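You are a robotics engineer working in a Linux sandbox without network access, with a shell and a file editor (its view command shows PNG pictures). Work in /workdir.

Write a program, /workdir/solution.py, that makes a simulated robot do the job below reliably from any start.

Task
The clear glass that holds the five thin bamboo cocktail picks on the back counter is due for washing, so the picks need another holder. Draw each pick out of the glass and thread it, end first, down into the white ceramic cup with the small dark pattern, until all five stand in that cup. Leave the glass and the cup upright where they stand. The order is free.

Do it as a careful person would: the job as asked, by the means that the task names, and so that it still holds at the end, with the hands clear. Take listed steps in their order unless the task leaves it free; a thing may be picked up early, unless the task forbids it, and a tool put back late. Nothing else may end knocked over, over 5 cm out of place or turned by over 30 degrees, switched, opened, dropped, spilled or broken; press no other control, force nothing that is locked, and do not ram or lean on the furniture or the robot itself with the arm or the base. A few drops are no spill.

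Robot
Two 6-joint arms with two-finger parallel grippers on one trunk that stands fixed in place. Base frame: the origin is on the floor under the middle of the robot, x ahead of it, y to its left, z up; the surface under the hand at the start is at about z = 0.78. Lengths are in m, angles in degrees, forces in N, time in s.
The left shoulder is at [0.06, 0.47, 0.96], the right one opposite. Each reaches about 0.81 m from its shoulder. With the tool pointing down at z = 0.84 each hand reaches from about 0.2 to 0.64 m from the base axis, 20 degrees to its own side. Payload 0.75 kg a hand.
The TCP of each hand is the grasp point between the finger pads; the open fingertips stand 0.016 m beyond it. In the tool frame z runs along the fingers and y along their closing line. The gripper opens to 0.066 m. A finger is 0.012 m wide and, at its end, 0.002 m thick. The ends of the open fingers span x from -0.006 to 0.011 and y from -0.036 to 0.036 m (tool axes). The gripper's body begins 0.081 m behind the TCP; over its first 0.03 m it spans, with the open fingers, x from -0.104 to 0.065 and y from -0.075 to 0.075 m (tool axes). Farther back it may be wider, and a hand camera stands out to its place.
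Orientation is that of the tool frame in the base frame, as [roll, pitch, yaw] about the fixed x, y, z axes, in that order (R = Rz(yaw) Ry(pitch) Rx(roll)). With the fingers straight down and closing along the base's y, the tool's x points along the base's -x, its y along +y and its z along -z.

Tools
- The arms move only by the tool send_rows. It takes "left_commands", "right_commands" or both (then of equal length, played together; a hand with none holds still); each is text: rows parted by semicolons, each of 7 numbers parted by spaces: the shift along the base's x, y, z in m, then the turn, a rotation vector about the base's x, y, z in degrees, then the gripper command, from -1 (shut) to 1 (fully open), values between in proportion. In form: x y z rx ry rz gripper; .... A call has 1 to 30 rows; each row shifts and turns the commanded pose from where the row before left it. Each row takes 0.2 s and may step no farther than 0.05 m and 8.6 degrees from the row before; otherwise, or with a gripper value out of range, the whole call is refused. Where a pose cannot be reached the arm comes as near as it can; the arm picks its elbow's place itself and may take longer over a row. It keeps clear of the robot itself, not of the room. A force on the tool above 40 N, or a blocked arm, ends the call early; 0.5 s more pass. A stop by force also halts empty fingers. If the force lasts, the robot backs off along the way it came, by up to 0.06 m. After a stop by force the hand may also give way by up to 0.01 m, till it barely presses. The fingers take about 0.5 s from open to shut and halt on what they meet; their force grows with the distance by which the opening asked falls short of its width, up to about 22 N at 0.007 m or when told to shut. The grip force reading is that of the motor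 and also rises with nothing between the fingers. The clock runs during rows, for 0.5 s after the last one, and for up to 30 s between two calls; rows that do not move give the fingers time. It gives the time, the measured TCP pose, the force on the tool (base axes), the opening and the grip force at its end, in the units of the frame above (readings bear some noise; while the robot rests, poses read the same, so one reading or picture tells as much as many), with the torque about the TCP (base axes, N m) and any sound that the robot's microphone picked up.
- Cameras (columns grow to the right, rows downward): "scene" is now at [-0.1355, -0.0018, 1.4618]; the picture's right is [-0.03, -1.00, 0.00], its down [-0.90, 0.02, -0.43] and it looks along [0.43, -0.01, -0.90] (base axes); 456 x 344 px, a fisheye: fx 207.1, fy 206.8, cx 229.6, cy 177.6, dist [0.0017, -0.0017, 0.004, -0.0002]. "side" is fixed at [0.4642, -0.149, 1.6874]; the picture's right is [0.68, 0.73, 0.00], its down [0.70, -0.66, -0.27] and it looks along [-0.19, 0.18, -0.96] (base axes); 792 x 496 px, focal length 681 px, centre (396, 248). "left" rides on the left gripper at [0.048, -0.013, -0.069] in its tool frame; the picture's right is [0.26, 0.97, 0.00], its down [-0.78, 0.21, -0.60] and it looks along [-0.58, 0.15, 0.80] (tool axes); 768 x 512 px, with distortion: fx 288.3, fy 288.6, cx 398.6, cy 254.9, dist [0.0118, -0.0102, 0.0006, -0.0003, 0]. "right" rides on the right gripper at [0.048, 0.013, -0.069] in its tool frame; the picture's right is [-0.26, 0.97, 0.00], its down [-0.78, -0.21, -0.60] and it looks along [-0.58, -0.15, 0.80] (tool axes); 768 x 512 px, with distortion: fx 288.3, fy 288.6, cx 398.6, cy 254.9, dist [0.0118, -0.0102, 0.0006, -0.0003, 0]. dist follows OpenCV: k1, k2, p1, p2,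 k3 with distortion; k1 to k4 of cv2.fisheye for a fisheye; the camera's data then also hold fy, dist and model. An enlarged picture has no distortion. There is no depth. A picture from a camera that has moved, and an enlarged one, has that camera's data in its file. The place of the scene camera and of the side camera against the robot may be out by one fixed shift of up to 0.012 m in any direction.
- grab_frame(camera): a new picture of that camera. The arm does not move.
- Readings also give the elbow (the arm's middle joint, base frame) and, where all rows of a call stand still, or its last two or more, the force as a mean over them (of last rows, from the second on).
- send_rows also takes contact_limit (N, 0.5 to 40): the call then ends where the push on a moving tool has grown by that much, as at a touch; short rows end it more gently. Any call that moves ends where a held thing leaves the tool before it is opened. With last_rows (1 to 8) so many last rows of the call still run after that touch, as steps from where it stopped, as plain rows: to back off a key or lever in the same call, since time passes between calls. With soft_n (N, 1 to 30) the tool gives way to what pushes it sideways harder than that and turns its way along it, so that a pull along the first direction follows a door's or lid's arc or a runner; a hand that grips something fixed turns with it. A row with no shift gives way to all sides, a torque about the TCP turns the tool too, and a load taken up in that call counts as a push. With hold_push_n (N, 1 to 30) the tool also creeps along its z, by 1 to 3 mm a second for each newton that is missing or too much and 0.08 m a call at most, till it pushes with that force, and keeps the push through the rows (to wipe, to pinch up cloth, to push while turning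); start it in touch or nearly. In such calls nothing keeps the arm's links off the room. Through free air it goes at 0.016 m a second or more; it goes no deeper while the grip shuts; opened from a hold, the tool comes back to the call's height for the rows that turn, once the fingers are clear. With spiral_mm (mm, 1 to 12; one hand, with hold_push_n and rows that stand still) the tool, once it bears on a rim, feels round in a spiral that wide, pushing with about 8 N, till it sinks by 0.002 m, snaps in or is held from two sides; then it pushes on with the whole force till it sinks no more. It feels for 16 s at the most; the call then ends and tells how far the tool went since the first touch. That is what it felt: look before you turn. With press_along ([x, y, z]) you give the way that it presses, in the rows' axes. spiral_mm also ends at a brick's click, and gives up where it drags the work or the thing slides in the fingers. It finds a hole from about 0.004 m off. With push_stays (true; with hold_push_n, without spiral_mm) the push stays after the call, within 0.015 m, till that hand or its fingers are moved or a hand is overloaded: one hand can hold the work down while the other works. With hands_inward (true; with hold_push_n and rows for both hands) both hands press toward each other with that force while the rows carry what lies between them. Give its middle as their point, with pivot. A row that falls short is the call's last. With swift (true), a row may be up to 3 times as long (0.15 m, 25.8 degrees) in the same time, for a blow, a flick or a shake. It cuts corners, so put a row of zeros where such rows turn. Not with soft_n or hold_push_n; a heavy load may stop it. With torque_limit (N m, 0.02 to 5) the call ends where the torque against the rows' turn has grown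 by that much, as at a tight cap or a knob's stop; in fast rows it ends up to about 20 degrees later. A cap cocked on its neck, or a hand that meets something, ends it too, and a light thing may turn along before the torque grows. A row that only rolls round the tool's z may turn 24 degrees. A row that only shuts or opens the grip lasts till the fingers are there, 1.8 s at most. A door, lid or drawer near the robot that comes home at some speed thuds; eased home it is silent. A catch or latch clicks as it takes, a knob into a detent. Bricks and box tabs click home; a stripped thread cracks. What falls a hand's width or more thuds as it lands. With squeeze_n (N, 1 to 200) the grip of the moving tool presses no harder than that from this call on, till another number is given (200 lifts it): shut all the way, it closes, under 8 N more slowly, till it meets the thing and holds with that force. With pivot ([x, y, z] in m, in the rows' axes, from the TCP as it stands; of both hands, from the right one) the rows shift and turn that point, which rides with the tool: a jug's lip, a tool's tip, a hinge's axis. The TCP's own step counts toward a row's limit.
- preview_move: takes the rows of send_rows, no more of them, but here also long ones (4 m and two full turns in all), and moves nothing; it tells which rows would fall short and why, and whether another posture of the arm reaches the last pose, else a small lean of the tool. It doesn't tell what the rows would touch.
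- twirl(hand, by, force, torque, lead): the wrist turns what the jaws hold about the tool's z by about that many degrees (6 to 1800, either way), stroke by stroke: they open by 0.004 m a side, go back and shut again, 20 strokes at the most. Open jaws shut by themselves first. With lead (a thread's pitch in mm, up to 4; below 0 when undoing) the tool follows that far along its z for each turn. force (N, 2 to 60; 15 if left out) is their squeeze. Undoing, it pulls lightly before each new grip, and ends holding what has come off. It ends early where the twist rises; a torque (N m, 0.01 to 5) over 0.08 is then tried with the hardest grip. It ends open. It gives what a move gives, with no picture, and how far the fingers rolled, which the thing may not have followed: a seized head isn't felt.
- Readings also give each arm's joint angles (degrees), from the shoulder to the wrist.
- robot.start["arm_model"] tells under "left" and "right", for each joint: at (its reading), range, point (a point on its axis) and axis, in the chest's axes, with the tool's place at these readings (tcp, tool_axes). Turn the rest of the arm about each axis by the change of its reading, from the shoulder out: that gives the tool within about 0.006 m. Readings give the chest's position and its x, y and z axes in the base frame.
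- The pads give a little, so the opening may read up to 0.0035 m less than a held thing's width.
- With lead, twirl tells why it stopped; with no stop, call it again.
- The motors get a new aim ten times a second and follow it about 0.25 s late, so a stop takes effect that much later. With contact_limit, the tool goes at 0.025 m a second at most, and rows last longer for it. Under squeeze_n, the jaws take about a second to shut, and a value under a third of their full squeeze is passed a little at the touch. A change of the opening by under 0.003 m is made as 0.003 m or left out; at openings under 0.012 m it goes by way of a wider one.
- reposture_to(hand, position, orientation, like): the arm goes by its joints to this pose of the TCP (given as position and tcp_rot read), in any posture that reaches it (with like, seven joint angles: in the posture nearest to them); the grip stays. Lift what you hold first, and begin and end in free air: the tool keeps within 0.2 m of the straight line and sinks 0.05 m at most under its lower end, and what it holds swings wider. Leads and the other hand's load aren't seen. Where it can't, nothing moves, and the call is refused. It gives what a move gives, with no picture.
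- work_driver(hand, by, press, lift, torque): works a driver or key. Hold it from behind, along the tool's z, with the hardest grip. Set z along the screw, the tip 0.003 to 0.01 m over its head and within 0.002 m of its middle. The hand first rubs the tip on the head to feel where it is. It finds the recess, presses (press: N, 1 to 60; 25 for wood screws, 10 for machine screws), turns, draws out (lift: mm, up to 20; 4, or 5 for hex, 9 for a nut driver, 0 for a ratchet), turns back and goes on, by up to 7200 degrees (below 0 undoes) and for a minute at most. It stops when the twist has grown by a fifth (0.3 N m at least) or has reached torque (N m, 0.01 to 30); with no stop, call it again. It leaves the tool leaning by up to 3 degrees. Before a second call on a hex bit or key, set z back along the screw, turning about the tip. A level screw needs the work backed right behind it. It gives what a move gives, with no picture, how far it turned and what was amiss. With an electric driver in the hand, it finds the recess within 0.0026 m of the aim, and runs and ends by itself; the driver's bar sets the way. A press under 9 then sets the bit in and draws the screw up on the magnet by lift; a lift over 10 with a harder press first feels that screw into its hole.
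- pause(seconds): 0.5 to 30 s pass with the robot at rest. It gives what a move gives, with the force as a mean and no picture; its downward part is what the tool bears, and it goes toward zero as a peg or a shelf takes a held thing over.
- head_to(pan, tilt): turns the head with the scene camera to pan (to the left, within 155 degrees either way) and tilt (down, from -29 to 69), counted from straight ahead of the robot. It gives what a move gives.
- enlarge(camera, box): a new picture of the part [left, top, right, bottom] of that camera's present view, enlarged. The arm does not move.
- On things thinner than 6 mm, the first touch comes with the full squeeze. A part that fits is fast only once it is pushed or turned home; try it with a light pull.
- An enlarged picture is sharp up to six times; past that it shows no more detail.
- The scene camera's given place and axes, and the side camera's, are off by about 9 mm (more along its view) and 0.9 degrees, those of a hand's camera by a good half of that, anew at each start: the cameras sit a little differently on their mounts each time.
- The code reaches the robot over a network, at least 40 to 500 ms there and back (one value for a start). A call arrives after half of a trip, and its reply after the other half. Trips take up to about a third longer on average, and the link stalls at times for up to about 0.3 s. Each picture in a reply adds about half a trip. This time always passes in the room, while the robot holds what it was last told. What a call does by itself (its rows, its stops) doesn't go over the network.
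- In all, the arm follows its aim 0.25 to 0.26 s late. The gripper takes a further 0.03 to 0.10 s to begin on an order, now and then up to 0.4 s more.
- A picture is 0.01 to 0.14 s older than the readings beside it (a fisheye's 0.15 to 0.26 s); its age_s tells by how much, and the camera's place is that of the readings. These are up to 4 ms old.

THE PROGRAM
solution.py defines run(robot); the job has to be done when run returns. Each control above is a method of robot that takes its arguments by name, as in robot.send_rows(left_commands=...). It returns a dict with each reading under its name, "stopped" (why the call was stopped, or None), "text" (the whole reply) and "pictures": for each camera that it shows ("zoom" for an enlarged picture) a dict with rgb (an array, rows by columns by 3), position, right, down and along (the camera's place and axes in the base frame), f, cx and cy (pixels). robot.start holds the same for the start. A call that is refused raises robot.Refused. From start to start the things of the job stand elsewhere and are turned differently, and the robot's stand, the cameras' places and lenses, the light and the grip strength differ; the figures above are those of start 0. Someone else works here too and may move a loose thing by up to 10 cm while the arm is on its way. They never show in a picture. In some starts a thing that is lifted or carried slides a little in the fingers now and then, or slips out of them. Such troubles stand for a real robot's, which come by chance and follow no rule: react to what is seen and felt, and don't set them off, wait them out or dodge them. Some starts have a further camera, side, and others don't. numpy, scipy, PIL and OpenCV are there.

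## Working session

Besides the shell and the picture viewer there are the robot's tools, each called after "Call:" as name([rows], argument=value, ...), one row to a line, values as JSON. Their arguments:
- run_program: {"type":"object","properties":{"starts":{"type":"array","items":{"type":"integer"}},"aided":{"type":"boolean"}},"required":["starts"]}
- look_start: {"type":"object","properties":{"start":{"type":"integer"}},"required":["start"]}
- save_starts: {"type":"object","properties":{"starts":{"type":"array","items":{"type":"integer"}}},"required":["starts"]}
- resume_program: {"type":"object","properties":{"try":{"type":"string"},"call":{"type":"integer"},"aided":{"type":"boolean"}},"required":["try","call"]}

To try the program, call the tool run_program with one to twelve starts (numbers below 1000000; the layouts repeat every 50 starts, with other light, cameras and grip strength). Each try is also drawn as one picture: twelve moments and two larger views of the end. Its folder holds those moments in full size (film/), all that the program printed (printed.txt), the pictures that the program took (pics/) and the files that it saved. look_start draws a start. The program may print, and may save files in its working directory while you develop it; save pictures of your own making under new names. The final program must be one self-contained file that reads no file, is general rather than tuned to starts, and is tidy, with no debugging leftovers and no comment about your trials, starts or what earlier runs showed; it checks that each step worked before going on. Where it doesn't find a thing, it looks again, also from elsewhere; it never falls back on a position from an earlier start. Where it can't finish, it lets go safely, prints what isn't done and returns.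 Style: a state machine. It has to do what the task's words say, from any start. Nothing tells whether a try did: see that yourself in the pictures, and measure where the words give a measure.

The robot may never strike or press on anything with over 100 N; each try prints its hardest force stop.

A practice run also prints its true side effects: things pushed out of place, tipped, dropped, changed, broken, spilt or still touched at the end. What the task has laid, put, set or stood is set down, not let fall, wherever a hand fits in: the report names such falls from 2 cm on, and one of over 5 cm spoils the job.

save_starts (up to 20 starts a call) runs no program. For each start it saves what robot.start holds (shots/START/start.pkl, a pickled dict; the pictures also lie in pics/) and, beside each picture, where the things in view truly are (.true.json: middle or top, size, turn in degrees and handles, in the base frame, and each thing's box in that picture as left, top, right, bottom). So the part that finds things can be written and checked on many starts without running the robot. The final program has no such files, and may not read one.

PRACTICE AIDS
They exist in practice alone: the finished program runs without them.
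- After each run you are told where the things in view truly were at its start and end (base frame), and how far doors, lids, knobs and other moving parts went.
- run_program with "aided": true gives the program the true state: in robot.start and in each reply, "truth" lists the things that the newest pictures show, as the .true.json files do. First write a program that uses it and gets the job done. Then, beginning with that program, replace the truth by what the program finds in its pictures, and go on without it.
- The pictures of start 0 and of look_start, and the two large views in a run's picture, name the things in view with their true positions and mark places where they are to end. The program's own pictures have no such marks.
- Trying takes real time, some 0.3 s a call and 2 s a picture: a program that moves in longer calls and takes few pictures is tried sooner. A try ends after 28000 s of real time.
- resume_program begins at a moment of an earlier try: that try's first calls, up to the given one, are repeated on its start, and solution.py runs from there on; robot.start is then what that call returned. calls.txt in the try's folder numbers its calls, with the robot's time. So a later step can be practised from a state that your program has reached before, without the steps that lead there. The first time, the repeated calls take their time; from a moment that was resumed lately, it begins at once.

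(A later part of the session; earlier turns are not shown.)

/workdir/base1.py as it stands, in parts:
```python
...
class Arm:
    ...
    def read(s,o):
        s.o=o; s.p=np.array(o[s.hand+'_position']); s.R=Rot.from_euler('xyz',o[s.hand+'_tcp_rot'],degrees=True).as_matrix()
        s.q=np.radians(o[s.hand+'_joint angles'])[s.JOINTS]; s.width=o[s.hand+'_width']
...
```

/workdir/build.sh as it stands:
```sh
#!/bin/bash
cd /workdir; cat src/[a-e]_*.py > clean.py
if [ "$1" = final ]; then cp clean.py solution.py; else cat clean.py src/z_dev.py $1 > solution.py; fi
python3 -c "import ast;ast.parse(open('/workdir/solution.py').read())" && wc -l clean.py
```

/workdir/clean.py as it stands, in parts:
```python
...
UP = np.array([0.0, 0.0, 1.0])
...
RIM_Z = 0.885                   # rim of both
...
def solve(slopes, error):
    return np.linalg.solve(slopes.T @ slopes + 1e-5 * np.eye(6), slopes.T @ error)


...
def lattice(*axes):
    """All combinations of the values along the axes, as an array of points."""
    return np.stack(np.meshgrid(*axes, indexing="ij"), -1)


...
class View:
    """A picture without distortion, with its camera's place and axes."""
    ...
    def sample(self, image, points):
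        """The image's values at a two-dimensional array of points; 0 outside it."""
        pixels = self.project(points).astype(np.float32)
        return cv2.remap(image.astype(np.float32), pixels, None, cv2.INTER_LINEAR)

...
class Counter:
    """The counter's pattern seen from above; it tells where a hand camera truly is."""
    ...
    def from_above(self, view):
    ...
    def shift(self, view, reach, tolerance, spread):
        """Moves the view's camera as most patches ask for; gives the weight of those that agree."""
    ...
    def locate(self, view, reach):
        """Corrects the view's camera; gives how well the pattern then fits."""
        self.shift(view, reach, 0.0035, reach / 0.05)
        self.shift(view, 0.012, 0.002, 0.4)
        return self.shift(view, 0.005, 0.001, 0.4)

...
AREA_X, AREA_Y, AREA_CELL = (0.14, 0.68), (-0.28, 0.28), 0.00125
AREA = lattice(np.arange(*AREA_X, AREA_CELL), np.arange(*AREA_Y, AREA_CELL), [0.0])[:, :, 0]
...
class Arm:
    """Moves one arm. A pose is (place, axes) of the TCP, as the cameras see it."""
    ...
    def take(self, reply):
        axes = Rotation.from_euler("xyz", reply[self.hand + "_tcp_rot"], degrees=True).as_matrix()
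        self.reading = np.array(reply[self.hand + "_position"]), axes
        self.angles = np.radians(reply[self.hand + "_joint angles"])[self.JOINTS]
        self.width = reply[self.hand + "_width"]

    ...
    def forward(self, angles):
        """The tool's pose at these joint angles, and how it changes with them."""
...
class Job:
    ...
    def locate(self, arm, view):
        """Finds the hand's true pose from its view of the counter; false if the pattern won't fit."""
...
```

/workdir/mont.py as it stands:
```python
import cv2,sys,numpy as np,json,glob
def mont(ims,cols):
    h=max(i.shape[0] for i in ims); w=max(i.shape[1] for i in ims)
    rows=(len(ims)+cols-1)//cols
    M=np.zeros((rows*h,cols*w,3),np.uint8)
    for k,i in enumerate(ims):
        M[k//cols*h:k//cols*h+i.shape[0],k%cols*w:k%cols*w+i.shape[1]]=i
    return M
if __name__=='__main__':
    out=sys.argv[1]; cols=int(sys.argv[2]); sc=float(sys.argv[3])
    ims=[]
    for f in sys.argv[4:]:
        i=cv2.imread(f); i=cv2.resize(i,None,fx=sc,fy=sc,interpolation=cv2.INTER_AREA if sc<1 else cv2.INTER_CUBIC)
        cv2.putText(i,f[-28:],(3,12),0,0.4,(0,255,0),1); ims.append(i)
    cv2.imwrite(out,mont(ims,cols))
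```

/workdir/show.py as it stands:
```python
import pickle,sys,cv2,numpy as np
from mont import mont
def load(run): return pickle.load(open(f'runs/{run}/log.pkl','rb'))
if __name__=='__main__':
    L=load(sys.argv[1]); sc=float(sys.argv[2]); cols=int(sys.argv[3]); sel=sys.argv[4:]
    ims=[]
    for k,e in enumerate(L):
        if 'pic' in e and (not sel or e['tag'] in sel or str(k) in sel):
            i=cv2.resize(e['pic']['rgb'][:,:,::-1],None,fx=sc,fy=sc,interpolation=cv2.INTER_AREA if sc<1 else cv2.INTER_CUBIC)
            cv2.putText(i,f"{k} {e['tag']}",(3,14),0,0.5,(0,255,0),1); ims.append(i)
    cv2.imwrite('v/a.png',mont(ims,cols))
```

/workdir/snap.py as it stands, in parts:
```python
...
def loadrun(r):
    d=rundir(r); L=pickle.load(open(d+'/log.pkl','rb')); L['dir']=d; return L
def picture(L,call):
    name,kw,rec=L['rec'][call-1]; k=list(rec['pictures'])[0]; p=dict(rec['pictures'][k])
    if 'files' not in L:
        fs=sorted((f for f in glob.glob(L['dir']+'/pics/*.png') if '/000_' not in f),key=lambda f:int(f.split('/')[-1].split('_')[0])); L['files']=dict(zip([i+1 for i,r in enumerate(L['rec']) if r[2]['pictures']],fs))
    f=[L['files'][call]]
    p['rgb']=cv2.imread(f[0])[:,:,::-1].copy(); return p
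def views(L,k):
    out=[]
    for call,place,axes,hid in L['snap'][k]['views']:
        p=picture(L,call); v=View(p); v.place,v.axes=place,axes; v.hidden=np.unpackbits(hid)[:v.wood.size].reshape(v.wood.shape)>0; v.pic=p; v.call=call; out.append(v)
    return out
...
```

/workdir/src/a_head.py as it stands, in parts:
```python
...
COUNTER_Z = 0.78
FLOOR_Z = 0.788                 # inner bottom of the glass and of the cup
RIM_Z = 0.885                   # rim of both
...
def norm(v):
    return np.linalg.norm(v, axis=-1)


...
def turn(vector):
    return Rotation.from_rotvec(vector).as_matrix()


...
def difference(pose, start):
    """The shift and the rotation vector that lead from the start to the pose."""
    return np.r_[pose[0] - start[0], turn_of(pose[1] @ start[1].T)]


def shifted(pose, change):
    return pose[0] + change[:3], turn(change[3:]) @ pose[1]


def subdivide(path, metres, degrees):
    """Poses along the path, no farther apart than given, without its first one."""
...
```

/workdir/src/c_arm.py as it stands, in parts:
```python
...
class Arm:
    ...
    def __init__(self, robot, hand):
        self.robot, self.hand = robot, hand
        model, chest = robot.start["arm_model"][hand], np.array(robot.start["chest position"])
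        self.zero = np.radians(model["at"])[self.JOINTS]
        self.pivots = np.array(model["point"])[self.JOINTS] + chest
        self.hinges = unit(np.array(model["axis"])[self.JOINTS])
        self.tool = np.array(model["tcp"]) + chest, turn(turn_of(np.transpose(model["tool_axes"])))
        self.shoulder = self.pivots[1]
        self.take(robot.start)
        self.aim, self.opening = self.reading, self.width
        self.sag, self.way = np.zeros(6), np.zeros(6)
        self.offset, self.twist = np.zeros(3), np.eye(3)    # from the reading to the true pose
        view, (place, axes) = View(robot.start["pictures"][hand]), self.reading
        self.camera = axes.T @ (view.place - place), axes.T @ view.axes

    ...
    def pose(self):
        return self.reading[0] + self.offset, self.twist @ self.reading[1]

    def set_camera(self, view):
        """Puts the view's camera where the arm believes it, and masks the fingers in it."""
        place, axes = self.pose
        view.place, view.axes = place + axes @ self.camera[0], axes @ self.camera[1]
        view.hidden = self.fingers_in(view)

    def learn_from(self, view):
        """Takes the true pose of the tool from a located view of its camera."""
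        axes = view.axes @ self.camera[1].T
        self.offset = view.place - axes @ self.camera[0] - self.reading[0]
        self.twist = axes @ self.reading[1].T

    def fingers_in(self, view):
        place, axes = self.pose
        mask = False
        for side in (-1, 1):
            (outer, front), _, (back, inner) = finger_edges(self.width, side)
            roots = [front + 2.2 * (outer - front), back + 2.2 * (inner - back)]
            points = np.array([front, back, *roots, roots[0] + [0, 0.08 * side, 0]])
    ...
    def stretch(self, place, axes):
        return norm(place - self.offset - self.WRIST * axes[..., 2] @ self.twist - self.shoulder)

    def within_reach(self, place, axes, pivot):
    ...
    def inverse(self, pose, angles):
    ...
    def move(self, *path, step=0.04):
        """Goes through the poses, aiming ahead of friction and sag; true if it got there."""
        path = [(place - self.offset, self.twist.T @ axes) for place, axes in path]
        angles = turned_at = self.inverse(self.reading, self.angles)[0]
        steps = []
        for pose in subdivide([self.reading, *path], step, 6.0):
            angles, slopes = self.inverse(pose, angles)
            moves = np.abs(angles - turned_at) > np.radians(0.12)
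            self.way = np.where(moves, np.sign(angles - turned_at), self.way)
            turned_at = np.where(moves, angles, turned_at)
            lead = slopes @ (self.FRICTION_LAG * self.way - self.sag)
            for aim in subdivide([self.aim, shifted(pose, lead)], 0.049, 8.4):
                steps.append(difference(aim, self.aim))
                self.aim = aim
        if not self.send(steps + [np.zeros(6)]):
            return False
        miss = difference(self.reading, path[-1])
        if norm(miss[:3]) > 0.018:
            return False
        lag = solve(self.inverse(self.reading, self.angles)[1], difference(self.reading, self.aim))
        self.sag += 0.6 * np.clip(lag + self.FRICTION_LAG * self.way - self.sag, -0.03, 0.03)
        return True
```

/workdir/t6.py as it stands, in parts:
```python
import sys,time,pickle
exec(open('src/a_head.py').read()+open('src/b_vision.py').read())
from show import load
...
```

View /workdir/v/a.png

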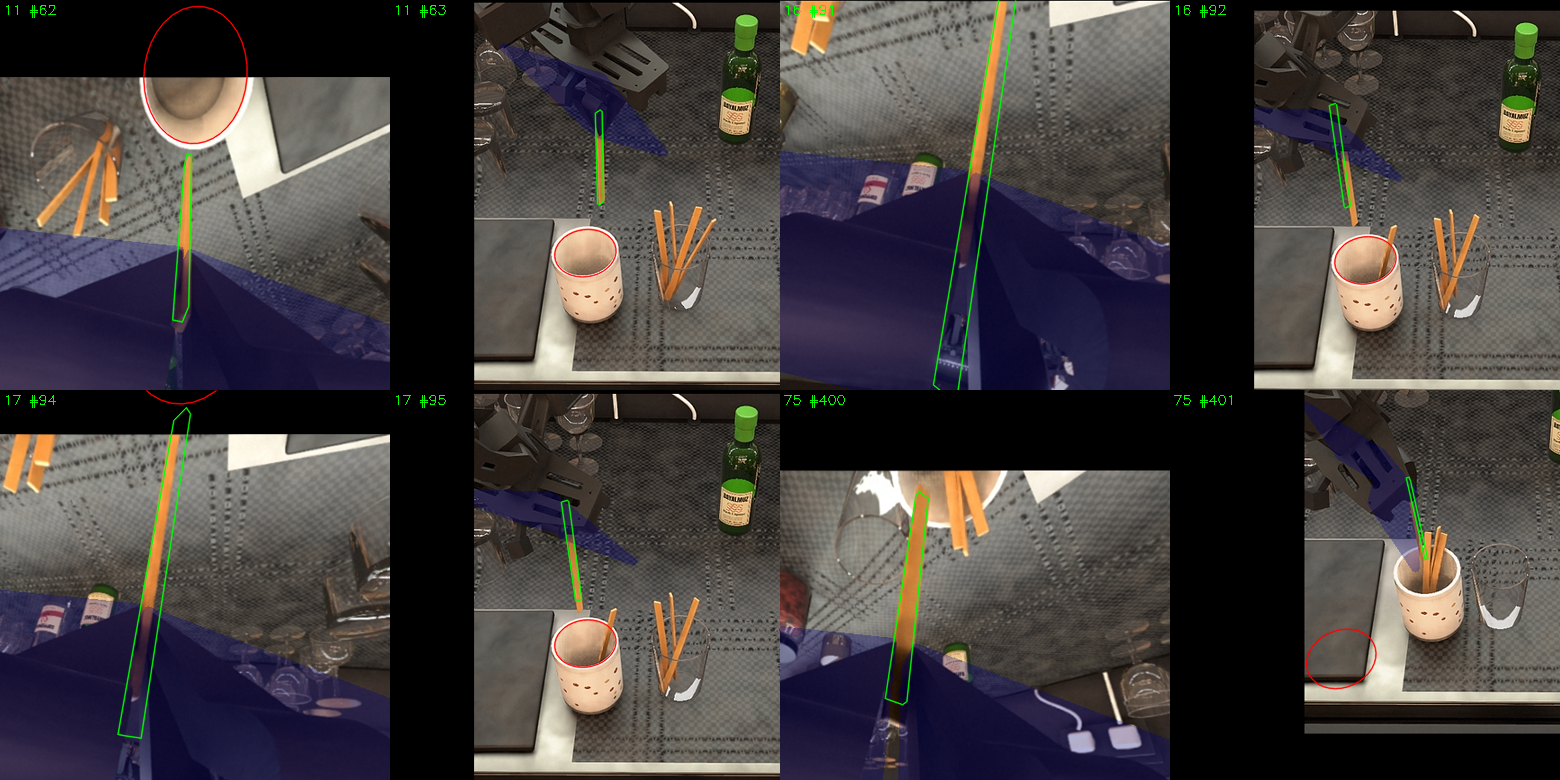

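```bash
cd /workdir && cat > t9.py <<'E'
import sys
from snap import *
class R: pass
def data(run):
    L=loadrun(run); r=R(); r.start=L['start']; out={}
    arms={h:Arm(r,h) for h in('left','right')}
    mounts={}
    import re
    h=None
    lines=open(L['dir']+'/log.txt').read().split('\n')
    ok={}
    for i,l in enumerate(lines):
        m=re.search(r'#(\d+) locate (\w+) (\w+) \[(.*?)\] off \[(.*?)\] twist \[(.*?)\]',l)
        if m and m[3]=='True': out.setdefault(m[2],[]).append((int(m[1]),np.array(m[5].split(),float)/1000,np.radians(np.array(m[6].split(),float)),int(m[4].split(',')[-1])))
    res={}
    for h,a in arms.items():
        rows=[]
        for call,off,tw,q in out[h]:
            if call<15: continue
            a.take(L['rec'][call-1][2]); pose,J=a.forward(a.angles)
            rows.append(dict(call=call,q=a.angles.copy(),J=J,pose=a.reading,y=np.r_[off,tw],qual=q,arm=a))
        res[h]=rows
    return res
def feats(r,kind):
    J=r['J']; p,A=r['pose']
    F=[J*0.04, np.vstack([np.eye(3),np.zeros((3,3))])*0.012, np.vstack([A,np.zeros((3,3))])*0.003, np.vstack([np.zeros((3,3)),A])*0.01]
    if kind>=1: # scale
        F.append(np.r_[p-[0.4,0,0.78],0,0,0][:,None]*0.02)
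    if kind>=2: # gravity
        F.append(J*J[2]*0.05)
    if kind>=3: # gear errors
        F.append(J*(r['q']-r['q0'])*0.01)
    return np.hstack(F)
if __name__=='__main__':
  for run in sys.argv[1:]:
    D=data(run)
    for h,rows in D.items():
        for r in rows: r['q0']=rows[0]['q']
        Y=np.array([r['y'] for r in rows]); S=np.r_[[1000]*3,[57.3]*3]
        print(run,h,len(rows),'last-offset err rms',np.sqrt((np.diff(Y,axis=0)**2).mean(0))*S)
        for kind in range(4):
            W=np.r_[[1/0.001]*3,[1/0.004]*3]
            errs=[]
            for n in range(2,len(rows)):
                use=[r for r in rows[:n] if r['call']!=88]
                F=np.vstack([feats(r,kind)*W[:,None] for r in use]); y=np.concatenate([r['y']*W for r in use])
                x=np.linalg.solve(F.T@F+np.eye(F.shape[1]),F.T@y)
                if rows[n]['call']!=88: errs.append(rows[n]['y']-feats(rows[n],kind)@x)
            errs=np.array(errs)*S
            np.set_printoptions(precision=2)
            print('  kind',kind,'rms',np.sqrt((errs**2).mean(0)),'max',np.abs(errs).max(0),'first',np.abs(errs[:3]).max(0))
        print('  joints',np.degrees(x[:6]*0.04),'base',x[6:9]*12,'tool',x[9:12]*3,np.degrees(x[12:15]*.01),'scale',x[15]*.02,'grav',np.degrees(x[16:22]*.05),'gear',x[22:]*1)
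E
python3 t9.py 008_start2 008_start21
```

```text
Traceback (most recent call last):
  File "/workdir/t9.py", line 36, in <module>
    D=data(run)
  File "/workdir/t9.py", line 20, in data
    a.take(L['rec'][call-1][2]); pose,J=a.forward(a.angles)
    ~~~~~~^^^^^^^^^^^^^^^^^^^^^
  File "<string>", line 499, in take
KeyError: 'left_tcp_rot'
```

```bash
cd /workdir && sed -i "s/a.take(L\['rec'\]\[call-1\]\[2\]);/a.take(next(x[2] for x in L['rec'][call-1::-1] if 'left_tcp_rot' in x[2]));/" t9.py && python3 t9.py 008_start2 008_start21; python3 -c "
import pickle
L=pickle.load(open('runs/008_start2/log.pkl','rb'))
for r in L['rec'][3:6]: print(r[0],{k:(v if k!='text' else v[:300]) for k,v in r[2].items() if k not in('truth',)})
" | cut -c1-1500
```

```text
008_start2 left 94 last-offset err rms [5.5 6.3 3.2 0.8 0.6 0.8]
  kind 0 rms [2.06 3.49 1.69 0.29 0.3  0.19] max [ 7.6  23.28  7.84  2.2   2.49  1.18] first [1.98 2.4  2.32 0.21 0.24 0.15]
  kind 1 rms [1.42 2.28 1.41 0.28 0.3  0.18] max [10.21 18.55  8.01  2.15  2.42  1.24] first [1.58 2.42 1.88 0.21 0.24 0.16]
  kind 2 rms [1.39 2.25 1.39 0.28 0.3  0.19] max [10.14 18.51  7.95  2.19  2.37  1.25] first [1.6  2.52 1.99 0.19 0.25 0.15]
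  kind 3 rms [1.39 2.23 1.41 0.29 0.3  0.18] max [10.11 18.35  7.63  2.2   2.37  1.17] first [1.35 2.51 1.92 0.21 0.24 0.15]
  joints [ 0.62  0.81 -0.89 -1.67 -3.66 -0.29] base [ 2.75  3.92 -3.9 ] tool [ 0.83 -0.74 -4.87] [ 0.07 -0.56  0.03] scale 0.04369248014813261 grav [ 0.    1.05 -2.76  1.12  5.83 -0.  ] gear [-0.84 -1.03 -1.27  0.09 -1.11  0.18]
008_start2 right 55 last-offset err rms [2.84 2.33 3.27 0.2  0.31 0.18]
  kind 0 rms [1.61 1.71 2.07 0.17 0.18 0.15] max [3.86 5.1  7.97 0.63 0.85 0.54] first [1.88 3.37 1.5  0.07 0.11 0.24]
  kind 1 rms [0.89 0.92 2.18 0.16 0.16 0.1 ] max [2.9  3.35 8.6  0.56 0.8  0.24] first [0.71 1.38 1.17 0.1  0.08 0.12]
  kind 2 rms [0.9  0.86 2.1  0.16 0.17 0.1 ] max [2.88 3.24 7.88 0.56 0.84 0.24] first [0.74 1.39 1.38 0.05 0.1  0.11]
  kind 3 rms [0.93 0.82 2.08 0.16 0.17 0.1 ] max [2.99 3.13 7.88 0.55 0.84 0.29] first [0.72 1.32 1.35 0.15 0.02 0.09]
  joints [ 0.31 -1.13 -1.19 -1.19  0.04 -1.5 ] base [ 9.69  5.86 -1.71] tool [-1.93  0.87 -2.85] [ 0.43  0.12 -0.09] scale 0.02268489973592742 grav [ 0.   -2.82 -2.9   2.36  4.29  0.  ] gear [ 0.66 -0.51 -0.21 -0.13 -0.2   0.15]
008_start21 left 21 last-offset err rms [0.97 0.49 1.01 0.31 0.16 0.25]
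  kind 0 rms [0.52 0.43 0.34 0.05 0.07 0.07] max [1.61 0.77 0.82 0.11 0.13 0.18] first [0.77 0.77 0.24 0.08 0.09 0.18]
  kind 1 rms [0.48 0.49 0.27 0.05 0.07 0.07] max [1.44 0.9  0.53 0.11 0.14 0.17] first [0.65 0.75 0.26 0.08 0.08 0.17]
  kind 2 rms [0.52 0.47 0.25 0.05 0.07 0.07] max [1.64 0.85 0.5  0.11 0.18 0.18] first [0.66 0.75 0.28 0.08 0.09 0.18]
  kind 3 rms [0.49 0.47 0.28 0.05 0.07 0.09] max [1.41 0.97 0.75 0.11 0.16 0.26] first [0.64 0.72 0.29 0.08 0.1  0.16]
  joints [ 0.19 -0.21  0.27 -1.36 -0.91  1.85] base [  9.46 -12.6    2.96] tool [-0.95 -0.35  1.59] [-0.4  -0.07 -0.11] scale -0.003009942169710081 grav [ 0.   -0.45  0.14 -0.03  0.72 -0.  ] gear [-0.13  0.17  0.12 -0.02 -0.03 -0.08]
008_start21 right 38 last-offset err rms [1.17 1.07 0.64 0.55 0.42 0.4 ]
  kind 0 rms [0.51 0.86 0.48 0.13 0.12 0.2 ] max [1.59 4.4  1.73 0.66 0.44 1.13] first [1.2  4.4  0.44 0.66 0.26 1.13]
  kind 1 rms [0.55 0.82 0.47 0.13 0.11 0.2 ] max [1.56 4.29 1.91 0.65 0.43 1.12] first [1.23 4.29 0.44 0.65 0.26 1.12]
  kind 2 rms [0.54 0.82 0.47 0.12 0.12 0.2 ] max [1.51 4.3  2.03 0.64 0.39 1.15] first [1.13 4.3  0.49 0.64 0.25 1.15]
  kind 3 rms [0.54 0.84 0.47 0.12 0.12 0.21] max [1.56 4.41 2.12 0.63 0.37 1.16] first [1.16 4.41 0.52 0.63 0.26 1.16]
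  joints [ 0.31  0.02  0.47 -0.39  0.96 -2.46] base [ 19.15 -11.67   1.35] tool [-0.55  0.5   0.03] [-0.53  0.04 -0.16] scale 0.0031358784014675874 grav [ 0.    0.23  0.41 -0.09 -0.61 -0.  ] gear [-0.26  0.04 -0.05 -0.23  0.06  0.  ]
enlarge {'stopped': None, 'text': '3.25 times; it has an f, cx and cy of its own', '3.25 times; it has an f, cx and cy of its own': '', 'pictures': {'zoom': {'position': array([-0.1141, -0.    ,  1.4831]), 'right': array([-3.e-04, -1.e+00,  0.e+00]), 'down': array([-7.665e-01,  2.000e-04, -6.422e-01]), 'along': array([ 6.422e-01, -2.000e-04, -7.665e-01]), 'f': 672.3, 'cx': 226.2, 'cy': 256.3, 'age_s': 0.245}}}
send_rows {'stopped': None, 'text': 'time: 8.1\nleft_position: [0.2731, 0.1486, 1.0368]\nleft_tcp_rot: [-180.0, 17.7, 135.0]\nleft_wrist_force: [-5.9, 10.2, -4.4]\nleft_torque: [0.32, 0.29, -0.01]\nleft_width: 0.0661\nleft_finger_force: 0.0\nleft_joint angles: [58.5, -5.8, 0.0, 103.0, -4.5, 65.7, 14.7]\nleft_elbow: [0.0749, 0.4459, 1.2651]\nrig', 'time': 8.1, 'left_position': [0.2731, 0.1486, 1.0368], 'left_tcp_rot': [-180.0, 17.7, 135.0], 'left_wrist_force': [-5.9, 10.2, -4.4], 'left_torque': [0.32, 0.29, -0.01], 'left_width': 0.0661, 'left_finger_force': 0.0, 'left_joint angles': [58.5, -5.8, 0.0, 103.0, -4.5, 65.7, 14.7], 'left_elbow': [0.0749, 0.4459, 1.2651], 'right_position': [0.3202, -0.3617, 1.1037], 'right_tcp_rot': [179.2, 11.6, -157.0], 'right_wrist_force': [9.2, 5.0, 7.0], 'right_torque': [-0.21, 0.29, -0.04], 'right_width': 0.0661, 'right_finger_force': 0.0, 'right_joint angles': [21.8, -21.7, 0.0, 104.3, 1.1, 85.8, -1.3], 'right_elbow': [0.0079, -0.4909, 1.2609], "left joints allow a turn about the tool's z of": [190.0, -160.0], 'chest position': [0.0, -0.0001, 0.9601], 'chest axes': [[1.0, 0.0, 0.0], [0.0, 1.0, 0.0], [0.0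, 0.0, 1.0]], 'head pan, tilt': [0.0, 50.0], 'pictures': {}}
grab_frame {'stopped': None, 'text': 'taken', 'taken': '', 'pictures': {'left': {'position': array([0.2176, 0.1871, 1.0884]), 'right': array([ 0.5107,  0.8564, -0.0768]), 'down': array([ 0.5395, -0.2496,  0.8041]), 'along': array([ 0.6695, -0.4521, -0.5895]), 'f': 288.3, 'cx': 398.6, 'cy': 254.9, 'fy': 288.6, 'dist': array([ 0.0118, -0.0102,  0.0006, -0.0003,  0.    ]), 'model': 'radial', 'age_s': 0.032}}}
```

```bash
cd /workdir && cp -r src src_v1 && python3 - <<'E'
import re
p='src/c_arm.py'; s=open(p).read()
s=s.replace('''        self.take(robot.start)
        self.aim, self.opening = self.reading, self.width
        self.sag, self.way = np.zeros(6), np.zeros(6)
        self.offset, self.twist = np.zeros(3), np.eye(3)    # from the reading to the true pose
        view, (place, axes) = View(robot.start["pictures"][hand]), self.reading
''','''        self.take(robot.start)
        self.aim, self.opening = self.reading, self.width
        self.sag, self.way = np.zeros(6), np.zeros(6)
        self.forget()
        view, (place, axes) = View(robot.start["pictures"][hand]), self.reading
''')
s=s.replace('''        return self.reading[0] + self.offset, self.twist @ self.reading[1]
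''','''        return shifted(self.reading, self.error(self.angles))

    def error(self, angles):
        """From the reading to the true pose, at these joint angles."""
        return self.effects(angles) @ self.faults

    def effects(self, angles):
        """What typical faults do to the pose: of each joint, the stand, the camera and the scale."""
        (place, axes), slopes = self.forward(angles)
        return np.column_stack([0.04 * slopes, 0.012 * np.eye(6, 3), np.kron(np.diag([0.003, 0.01]), axes),
                                np.r_[0.02 * (place - MIDDLE), 0, 0, 0]])

    def forget(self):
        self.faults, self.doubt = np.zeros(16), np.eye(16)
''')
s=s.replace('''        view.hidden = self.fingers_in(view)

    def learn_from(self, view):
        """Takes the true pose of the tool from a located view of its camera."""
        axes = view.axes @ self.camera[1].T
        self.offset = view.place - axes @ self.camera[0] - self.reading[0]
        self.twist = axes @ self.reading[1].T
''','''        view.hidden = self.fingers_in(view)
        view.posture = self.reading, self.angles

    def learn_from(self, view):
        """Updates the faults, as a Kalman filter, with a located view of the hand's camera."""
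        reading, angles = view.posture
        axes = view.axes @ self.camera[1].T
        seen = difference((view.place - axes @ self.camera[0], axes), reading)
        effects, doubt = self.effects(angles), self.doubt + 0.03 ** 2 * np.eye(16)
        noise = np.diag(np.repeat([0.0008, 0.003], 3) ** 2)
        gain = doubt @ effects.T @ np.linalg.inv(effects @ doubt @ effects.T + noise)
        self.faults = self.faults + gain @ (seen - effects @ self.faults)
        self.doubt = doubt - gain @ effects @ doubt
''')
s=s.replace('''        return norm(place - self.offset - self.WRIST * axes[..., 2] @ self.twist - self.shoulder)
''','''        error = self.error(self.angles)
        return norm(place - error[:3] - self.WRIST * axes[..., 2] @ turn(error[3:]) - self.shoulder)
''')
s=s.replace('''        path = [(place - self.offset, self.twist.T @ axes) for place, axes in path]
        angles = turned_at = self.inverse(self.reading, self.angles)[0]
        steps = []
        for pose in subdivide([self.reading, *path], step, 6.0):
            angles, slopes = self.inverse(pose, angles)
''','''        angles = turned_at = self.inverse(self.reading, self.angles)[0]
        steps = []
        for pose in subdivide([self.pose, *path], step, 6.0):
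            for _ in range(2):
                reading = shifted(pose, -self.error(angles))
                angles, slopes = self.inverse(reading, angles)
''')
s=s.replace("shifted(pose, lead)]","shifted(reading, lead)]")
s=s.replace('''        miss = difference(self.reading, path[-1])
        if norm(miss[:3]) > 0.018:
''','''        if norm(self.pose[0] - path[-1][0]) > 0.018:
''')
open(p,'w').write(s)
p='src/a_head.py'; s=open(p).read()
s=s.replace('''FLOOR_Z = 0.788 ''','''MIDDLE = np.array([0.41, -0.01, COUNTER_Z])     # of the counter in front of the robot
FLOOR_Z = 0.788 ''')
open(p,'w').write(s)
E
./build.sh; cat > t10.py <<'E'
# re-localise all hand pictures of a run with the Kalman prior
import sys,time
from snap import *
class R: pass
def ncc(c,v):
    p,seen=c.from_above(v); w=(seen&c.seen)*np.minimum(0.3/norm(c.GRID-v.place),1)**3
    return (w*p*c.pattern).sum()/np.sqrt((w*p*p).sum()*(w*c.pattern**2).sum()+1e-9), w.sum()/1000
run=sys.argv[1]; L=loadrun(run); r=R(); r.start=L['start']
arms={h:Arm(r,h) for h in('left','right')}
import re
txt=open(L['dir']+'/log.txt').read(); m=re.findall(r'mount \[(.*?)\]',txt)
for h,k in(('left',1),('right',3)): arms[h].camera=np.array(m[k].split(),float)/1000,arms[h].camera[1]
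head=views(L,0)[-1]; h0=View(picture(L,4)); h0.place,h0.axes=head.place,head.axes; c=Counter(h0)
first={'left':True,'right':True}
for i,(name,kw,rec) in enumerate(L['rec'][:int(sys.argv[2])]):
    if 'left_tcp_rot' in rec:
        for a in arms.values(): a.take(rec)
    if name=='grab_frame':
        h=kw['camera']; a=arms[h]; v=View(picture(L,i+1)); a.set_camera(v); p0=(v.place,v.axes); n0=ncc(c,v)
        c.shift(v,0.008,0.0015,0.15); qn=c.shift(v,0.004,0.001,0.15); pn=(v.place,v.axes); nn=ncc(c,v)
        a.set_camera(v); qw=c.locate(v,0.06); pw=(v.place,v.axes); nw=ncc(c,v)
        S=np.r_[[1000]*3,[57.3]*3]
        use='wide' if nw[0]>nn[0]+0.08 else 'narrow'
        print('#%d'%(i+1),h[0],'z%.2f lean %2.0f'%(a.pose[0][2],np.degrees(np.arccos(-a.pose[1][2,2]))),'area %2.0f prior %.2f | narrow q%3.0f %.2f'%(nn[1],n0[0],qn,nn[0]),difference(pn,p0)*S,'| wide q%3.0f %.2f %.1fmm'%(qw,nw[0],1000*norm(pw[0]-pn[0])),use if use=='wide' else '')
        if use=='wide': a.forget()
        else: v.place,v.axes=pn
        if max(nn[0],nw[0])>0.3: a.learn_from(v)
E
python3 t10.py 008_start2 125
```

```text
1010 clean.py
#6 l z1.04 lean 18 area 41 prior 0.01 | narrow q 11 0.03 [ 0.7 -2.   1.9 -0.3 -0.2  0.5] | wide q309 0.45 7.4mm wide
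#8 l z1.04 lean 19 area 42 prior -0.03 | narrow q299 0.43 [ 2.4  2.3 -1.4 -0.  -0.   0.4] | wide q256 0.43 0.3mm 
#11 r z1.03 lean 17 area 45 prior 0.02 | narrow q 38 0.03 [ 3.  -4.9 -4.1  0.1 -0.4  0.9] | wide q303 0.46 18.0mm wide
#13 r z1.04 lean 17 area 40 prior 0.03 | narrow q275 0.52 [-3.   0.5 -2.3 -0.1 -0.1  0.1] | wide q240 0.52 0.3mm 
#18 l z0.95 lean 24 area 54 prior 0.21 | narrow q190 0.37 [-0.8 -1.1 -1.5 -0.1 -0.1 -0.1] | wide q188 0.37 0.0mm 
#20 l z0.91 lean 23 area 50 prior 0.28 | narrow q117 0.29 [-0.3  0.2 -0.2 -0.   0.  -0.1] | wide q115 0.29 0.0mm 
#22 l z0.92 lean 23 area 50 prior 0.30 | narrow q124 0.31 [-0.1  0.1 -0.1 -0.1 -0.1 -0.1] | wide q123 0.31 0.1mm 
#25 l z1.04 lean 18 area 44 prior 0.43 | narrow q431 0.48 [-0.4 -2.  -0.6  0.2 -0.2  0.1] | wide q422 0.48 0.0mm 
#27 l z1.04 lean 17 area 48 prior 0.45 | narrow q478 0.49 [ 0.4 -0.2  0.7 -0.   0.   0. ] | wide q471 0.49 0.1mm 
#30 r z1.03 lean 17 area 47 prior 0.08 | narrow q389 0.47 [ 1.   0.6  2.5  0.1 -0.   0. ] | wide q379 0.47 0.1mm 
#32 r z1.04 lean 19 area 40 prior 0.33 | narrow q288 0.53 [ 0.2 -0.3 -1.4 -0.1  0.1 -0. ] | wide q251 0.53 0.3mm 
#37 l z0.95 lean 24 area 49 prior 0.42 | narrow q178 0.43 [ 0.5 -0.2 -0.   0.1  0.  -0.1] | wide q175 0.43 0.1mm 
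#39 l z0.92 lean 26 area 46 prior 0.38 | narrow q107 0.38 [ 0.2  0.4 -0.  -0.1  0.1 -0.1] | wide q104 0.38 0.0mm 
#42 l z1.05 lean 19 area 39 prior 0.44 | narrow q272 0.48 [-0.1  0.1  1.1  0.1  0.1  0.1] | wide q270 0.48 0.1mm 
#44 l z1.04 lean 18 area 43 prior 0.39 | narrow q267 0.39 [ 0.3  0.2 -0.4 -0.1  0.  -0. ] | wide q246 0.39 0.3mm 
#47 r z1.04 lean 17 area 45 prior 0.46 | narrow q359 0.48 [-0.2 -0.9  1.1  0.1  0.  -0. ] | wide q345 0.48 0.1mm 
#49 r z1.04 lean 18 area 45 prior 0.37 | narrow q355 0.49 [-0.3 -0.2 -1.2  0.1  0.  -0.1] | wide q345 0.49 0.0mm 
#54 l z0.95 lean 27 area 46 prior 0.27 | narrow q141 0.31 [-0.2  0.6 -0.7 -0.1 -0.  -0. ] | wide q142 0.31 0.2mm 
#56 l z0.91 lean 28 area 44 prior 0.24 | narrow q 94 0.24 [ 0.5  0.  -0.3 -0.1  0.  -0. ] | wide q 94 0.24 0.0mm 
#58 l z0.91 lean 28 area 45 prior 0.24 | narrow q 97 0.25 [-0.   0.1 -0.2 -0.1 -0.  -0.1] | wide q 97 0.25 0.0mm 
#62 l z1.08 lean  9 area 33 prior 0.27 | narrow q270 0.38 [ 0.2  0.1  0.8 -0.  -0.1 -0.1] | wide q255 0.38 0.0mm 
#65 l z0.91 lean  3 area 39 prior 0.28 | narrow q 50 0.34 [-0.1 -1.4 -0.3 -0.  -0.1  0.1] | wide q 36 0.30 16.6mm 
#70 l z1.04 lean 18 area 45 prior 0.45 | narrow q373 0.48 [-0.3 -0.1 -0.1  0.1 -0.   0. ] | wide q364 0.48 0.0mm 
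#72 l z1.04 lean 17 area 47 prior 0.43 | narrow q426 0.44 [-0.2  0.3 -0.4 -0.  -0.  -0. ] | wide q413 0.44 0.1mm 
#75 r z1.03 lean 17 area 48 prior 0.34 | narrow q359 0.43 [ 0.5  0.   1.1 -0.   0.  -0. ] | wide q341 0.43 0.0mm 
#77 r z1.03 lean 18 area 44 prior 0.29 | narrow q304 0.51 [-0.3 -0.2 -0.9 -0.   0.1  0. ] | wide q296 0.51 0.2mm 
#82 l z0.95 lean 25 area 50 prior 0.47 | narrow q204 0.49 [ 0.5  0.2  0.3 -0.   0.  -0. ] | wide q202 0.49 0.0mm 
#84 l z0.91 lean 25 area 46 prior 0.37 | narrow q105 0.37 [ 0.1  0.2  0.3 -0.   0.  -0. ] | wide q101 0.37 0.0mm 
#88 l z1.08 lean 37 area 24 prior 0.54 | narrow q404 0.59 [-1.   0.7 -0.4  0.  -0.1 -0. ] | wide q401 0.59 0.1mm 
#91 l z1.04 lean 35 area 34 prior 0.54 | narrow q499 0.69 [-0.6 -0.4 -0.5  0.   0.   0.1] | wide q498 0.69 0.0mm 
#94 l z1.06 lean 34 area 29 prior 0.47 | narrow q504 0.67 [-0.7 -0.  -0.4  0.  -0.3  0. ] | wide q504 0.67 0.0mm 
#97 l z0.91 lean 33 area 53 prior 0.12 | narrow q 97 0.34 [ 0.3  0.6 -0.2 -0.2  0.3 -0.1] | wide q 91 0.34 0.0mm 
#101 l z1.06 lean 31 area 29 prior 0.46 | narrow q264 0.50 [-0.5  0.4  0.2 -0.   0.1  0. ] | wide q243 0.50 0.0mm 
#104 l z1.05 lean 32 area 36 prior 0.38 | narrow q461 0.54 [ 0.5 -0.   0.2 -0.  -0.1 -0.1] | wide q451 0.54 0.1mm 
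#107 l z0.90 lean 26 area 37 prior 0.11 | narrow q 15 0.12 [-0.   0.1 -1.1 -0.3  0.1  0.3] | wide q 11 0.13 8.4mm 
#111 l z1.05 lean 26 area 33 prior 0.47 | narrow q239 0.48 [ 0.1 -0.8  0.1  0.1  0.   0. ] | wide q227 0.48 0.1mm 
#114 l z1.06 lean 36 area 23 prior 0.40 | narrow q371 0.73 [ 0.8  0.1 -1.   0.1 -0.1  0.2] | wide q368 0.73 0.0mm 
#117 l z0.91 lean 35 area 52 prior 0.26 | narrow q 77 0.30 [ 0.2  0.6  0.5 -0.1  0.2 -0.2] | wide q 75 0.30 0.1mm 
#122 l z1.04 lean 19 area 45 prior 0.45 | narrow q365 0.46 [ 0.5 -0.4  0.3  0.1  0.   0.1] | wide q355 0.46 0.0mm 
#124 l z1.04 lean 17 area 47 prior 0.38 | narrow q412 0.44 [ 0.  -0.1  0.3 -0.1 -0.  -0.1] | wide q392 0.44 0.0mm 
```

```bash
cd /workdir && cat t6.py | head -40; cat > t11.py <<'E'
import sys,time
from snap import *
def find_cup2(view):
    span=AREA_CELL*np.arange(-40,41); grid=lattice(span,span); radius=norm(grid)
    sector=(np.arctan2(grid[...,1],grid[...,0])/(2*np.pi)*16).round()%16
    white=view.sample(view.white,AREA+RIM_Z*UP)
    def mean_over(k,inner,outer):
        ring=((radius>=inner)&(radius<outer)&(sector==k)).astype(np.float32)
        return cv2.filter2D(white,-1,ring/ring.sum())
    score=0
    for k in range(16):
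        rim=mean_over(k,0.037,0.0405)
        score=score+np.tanh(np.minimum(rim-mean_over(k,0.030,0.034),rim-mean_over(k,0.043,0.047))/0.1)/16*(rim>np.median(view.white)+0.3)
    i,j=np.unravel_index(score.argmax(),score.shape)
    rest=score[norm(AREA-AREA[i,j])>0.02].max()
    return AREA[i,j]+RIM_Z*UP,score[i,j],rest
if __name__=='__main__':
  for run in sys.argv[1:]:
    L=loadrun(run); head=views(L,0)[-1]; out=[]
    for i,(name,kw,rec) in enumerate(L['rec']):
        if name=='enlarge':
            v=View(picture(L,i+1)); v.place,v.axes=head.place,head.axes; t=time.time()
            c,s,r=find_cup2(v); out.append('#%d(%d,%d) %.2f/%.2f'%(i+1,c[0]*1000,c[1]*1000,s,r))
    print(run,time.time()-t,' '.join(out))
E
python3 t11.py 008_start2 008_start21
```

```text
import sys,time,pickle
exec(open('src/a_head.py').read()+open('src/b_vision.py').read())
from show import load
from mont import mont
np.set_printoptions(precision=1,suppress=True,linewidth=170)
RUNS=['006_start0']+['007_start%d'%i for i in(1,2,3,4,5,10,15,21,23,25)]
def draw(v,pic,picks,cup=None,box=170):
    K=np.vstack([np.column_stack([np.diag(v.focal),v.centre]),UP])
    im=(cv2.undistort(pic['rgb'],K,np.array(pic['dist'],float)) if 'dist' in pic else pic['rgb'])[:,:,::-1].copy()
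    im[v.hidden]//=2
    im=cv2.resize(im,None,fx=2,fy=2,interpolation=cv2.INTER_CUBIC)
    for p,c in zip(picks,[(0,255,0),(255,100,0),(255,0,255),(255,255,0),(0,0,255),(255,255,255),(0,255,255)]):
        q=np.clip(v.project(p.corners())*2+0.5,-4000,4000); cv2.polylines(im,[cv2.convexHull((q*16).astype(np.int32))],True,c,1,cv2.LINE_AA,4)
    if cup is not None: cv2.polylines(im,[(np.clip(v.project(circle(cup,0.0385))*2+0.5,-4000,4000)*16).astype(np.int32)],True,(0,0,255),1,cv2.LINE_AA,4)
    c=(v.project(np.mean([p.foot+0.08*p.axis for p in picks],0) if picks else cup)*2).astype(int); x=np.clip(c[0]-box,0,im.shape[1]-2*box); y=np.clip(c[1]-box-40,0,im.shape[0]-2*box-80)
    return im[y:y+2*box+80,x:x+2*box]
def hide(v,R,t,w):
    T=View.__new__(View); T.__dict__.update(v.__dict__); T.place,T.axes=t,R
    for side in(-1,1):
        E=finger_edges(w,side); far=[E[0,1]+2.2*(E[0,0]-E[0,1]),E[2,0]+2.2*(E[2,1]-E[2,0])]
        v.hidden|=grow(T.cover(np.vstack([E.reshape(-1,3),far,far[0]+[0,side*0.1,0]])),4)
if __name__=='__main__':
  ims=[]
  for run in RUNS:
    L=load(run); t0=time.time(); H=View(L[0]['pic']); C=Counter(H); cup,sc,ring=find_cup(H)
    vs=[View(e['pic']) for e in L[1:4]]; e=L[1]; Rm=e['R'].T@vs[0].axes; tm=e['R'].T@(vs[0].place-e['p']); tm2,fit=find_mount(vs,e['w'],tm,Rm)
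    for v in vs: hide(v,Rm,tm2,e['w'])
    q=[C.locate(v,0.05) for v in vs]; R0=H.axes.copy(); C.level(H,vs); q=[C.locate(v,0.01) for v in vs]; cup,sc,ring=find_cup(H); print(np.degrees(turn_of(H.axes@R0.T))); t1=time.time()
    P=find_picks([H]+vs,cup); t2=time.time()
    T=np.array([t['centre'] for t in L[0]['truth'] if t['name']=='bamboo pick']); tc=np.array([t['centre'] for t in L[0]['truth'] if t['name']=='patterned cup'])[0]
    E=np.array([(p.foot+0.07*p.axis) for p in P]); off=E.mean(0)-T.mean(0); res=[E[k]-off-T[norm(T-(E[k]-off)).argmin()] for k in range(len(E))]
    print(run,'mount',tm2*1000,'%.2f'%fit,'q',np.array(q),'cup %.2f %.2f'%(sc,ring),(cup-tc)[:2]*1000,'off',off[:2]*1000,'n',len(P),'maxres %.1f'%(1000*norm(np.array(res)).max()),'%.1f %.1f s'%(t1-t0,t2-t1))
    print('     tilt',np.array([np.degrees(np.arccos(p.axis[2])) for p in P]),'roll',np.array([np.degrees(np.arccos(abs(unit(flat(p.wide))@unit(flat(p.axis))))) for p in P]),'mean axis',np.degrees(np.mean([p.axis for p in P],0)[:2]))
    if run[-2:] in('t1','t4','21'): ims+=[draw(v,e['pic'],P,cup) for v,e in zip([H]+vs,L)]
  cv2.imwrite('v/a.png',mont(ims,4))
008_start2 0.49373888969421387 #4(365,111) 0.97/0.34 #15(365,111) 0.97/0.34 #34(365,111) 0.97/0.34 #51(365,111) 0.97/0.34 #63(365,111) 0.98/0.35 #66(365,112) 0.67/0.34 #79(365,111) 0.86/0.34 #89(365,111) 0.86/0.34 #92(365,111) 0.86/0.34 #95(365,111) 0.87/0.34 #98(362,109) 0.60/0.35 #102(365,111) 0.96/0.34 #105(365,111) 0.97/0.34 #108(362,111) 0.60/0.36 #112(365,111) 0.96/0.34 #115(365,111) 0.95/0.33 #118(362,109) 0.67/0.36 #131(365,111) 0.94/0.34 #148(365,111) 0.94/0.34 #165(365,111) 0.94/0.33 #179(365,111) 0.88/0.30 #182(365,111) 0.94/0.30 #185(365,111) 0.88/0.30 #188(365,111) 0.88/0.30 #191(363,112) 0.71/0.29 #204(365,111) 0.87/0.34 #221(365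,111) 0.87/0.34 #231(365,111) 0.68/0.30 #234(362,111) 0.59/0.35 #238(363,109) 0.34/0.30 #241(651,-106) 0.35/0.30 #254(365,111) 0.88/0.34 #269(365,111) 0.81/0.34 #272(365,111) 0.73/0.34 #275(362,109) 0.55/0.36 #288(363,112) 0.77/0.34 #300(368,97) 0.73/0.33 #312(368,97) 0.79/0.34 #327(368,97) 0.79/0.34 #342(368,97) 0.79/0.34 #357(367,97) 0.75/0.34 #369(367,97) 0.83/0.34 #372(367,97) 0.86/0.36 #376(367,97) 0.83/0.34 #379(367,97) 0.84/0.34 #382(367,97) 0.83/0.34 #385(367,97) 0.84/0.35 #388(651,-106) 0.35/0.31 #392(367,97) 0.84/0.34 #395(367,97) 0.78/0.34 #398(367,97) 0.84/0.33 #401(367,97) 0.79/0.34 #404(367,97) 0.84/0.34 #408(367,97) 0.77/0.34 #411(367,97) 0.84/0.34 #414(367,97) 0.82/0.34 #417(367,97) 0.84/0.34 #420(368,94) 0.37/0.35 #424(367,97) 0.84/0.34 #427(368,97) 0.77/0.34 #430(367,97) 0.84/0.34 #433(367,97) 0.82/0.34 #436(367,97) 0.83/0.34 #449(367,97) 0.84/0.33 #460(367,97) 0.85/0.34 #471(367,97) 0.84/0.34 #486(367,97) 0.84/0.34 #497(367,97) 0.84/0.34 #508(367,97) 0.84/0.34
008_start21 0.543874979019165 #4(535,-22) 0.98/0.28 #15(535,-22) 0.98/0.28 #25(535,-22) 0.99/0.28 #28(532,-21) 0.49/0.29 #41(535,-22) 0.98/0.28 #51(535,-22) 0.99/0.28 #54(535,-22) 0.68/0.28 #67(535,-22) 0.97/0.28 #77(535,-22) 0.97/0.27 #80(533,-22) 0.85/0.29 #93(535,-23) 0.85/0.28 #103(535,-22) 0.86/0.28 #106(535,-22) 0.67/0.28 #119(533,-25) 0.88/0.29 #131(533,-25) 0.88/0.29 #134(533,-22) 0.32/0.30 #147(533,-25) 0.88/0.28 #162(533,-25) 0.88/0.28 #178(533,-23) 0.90/0.29 #193(533,-23) 0.90/0.29 #204(533,-23) 0.90/0.29 #219(533,-23) 0.89/0.28
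```

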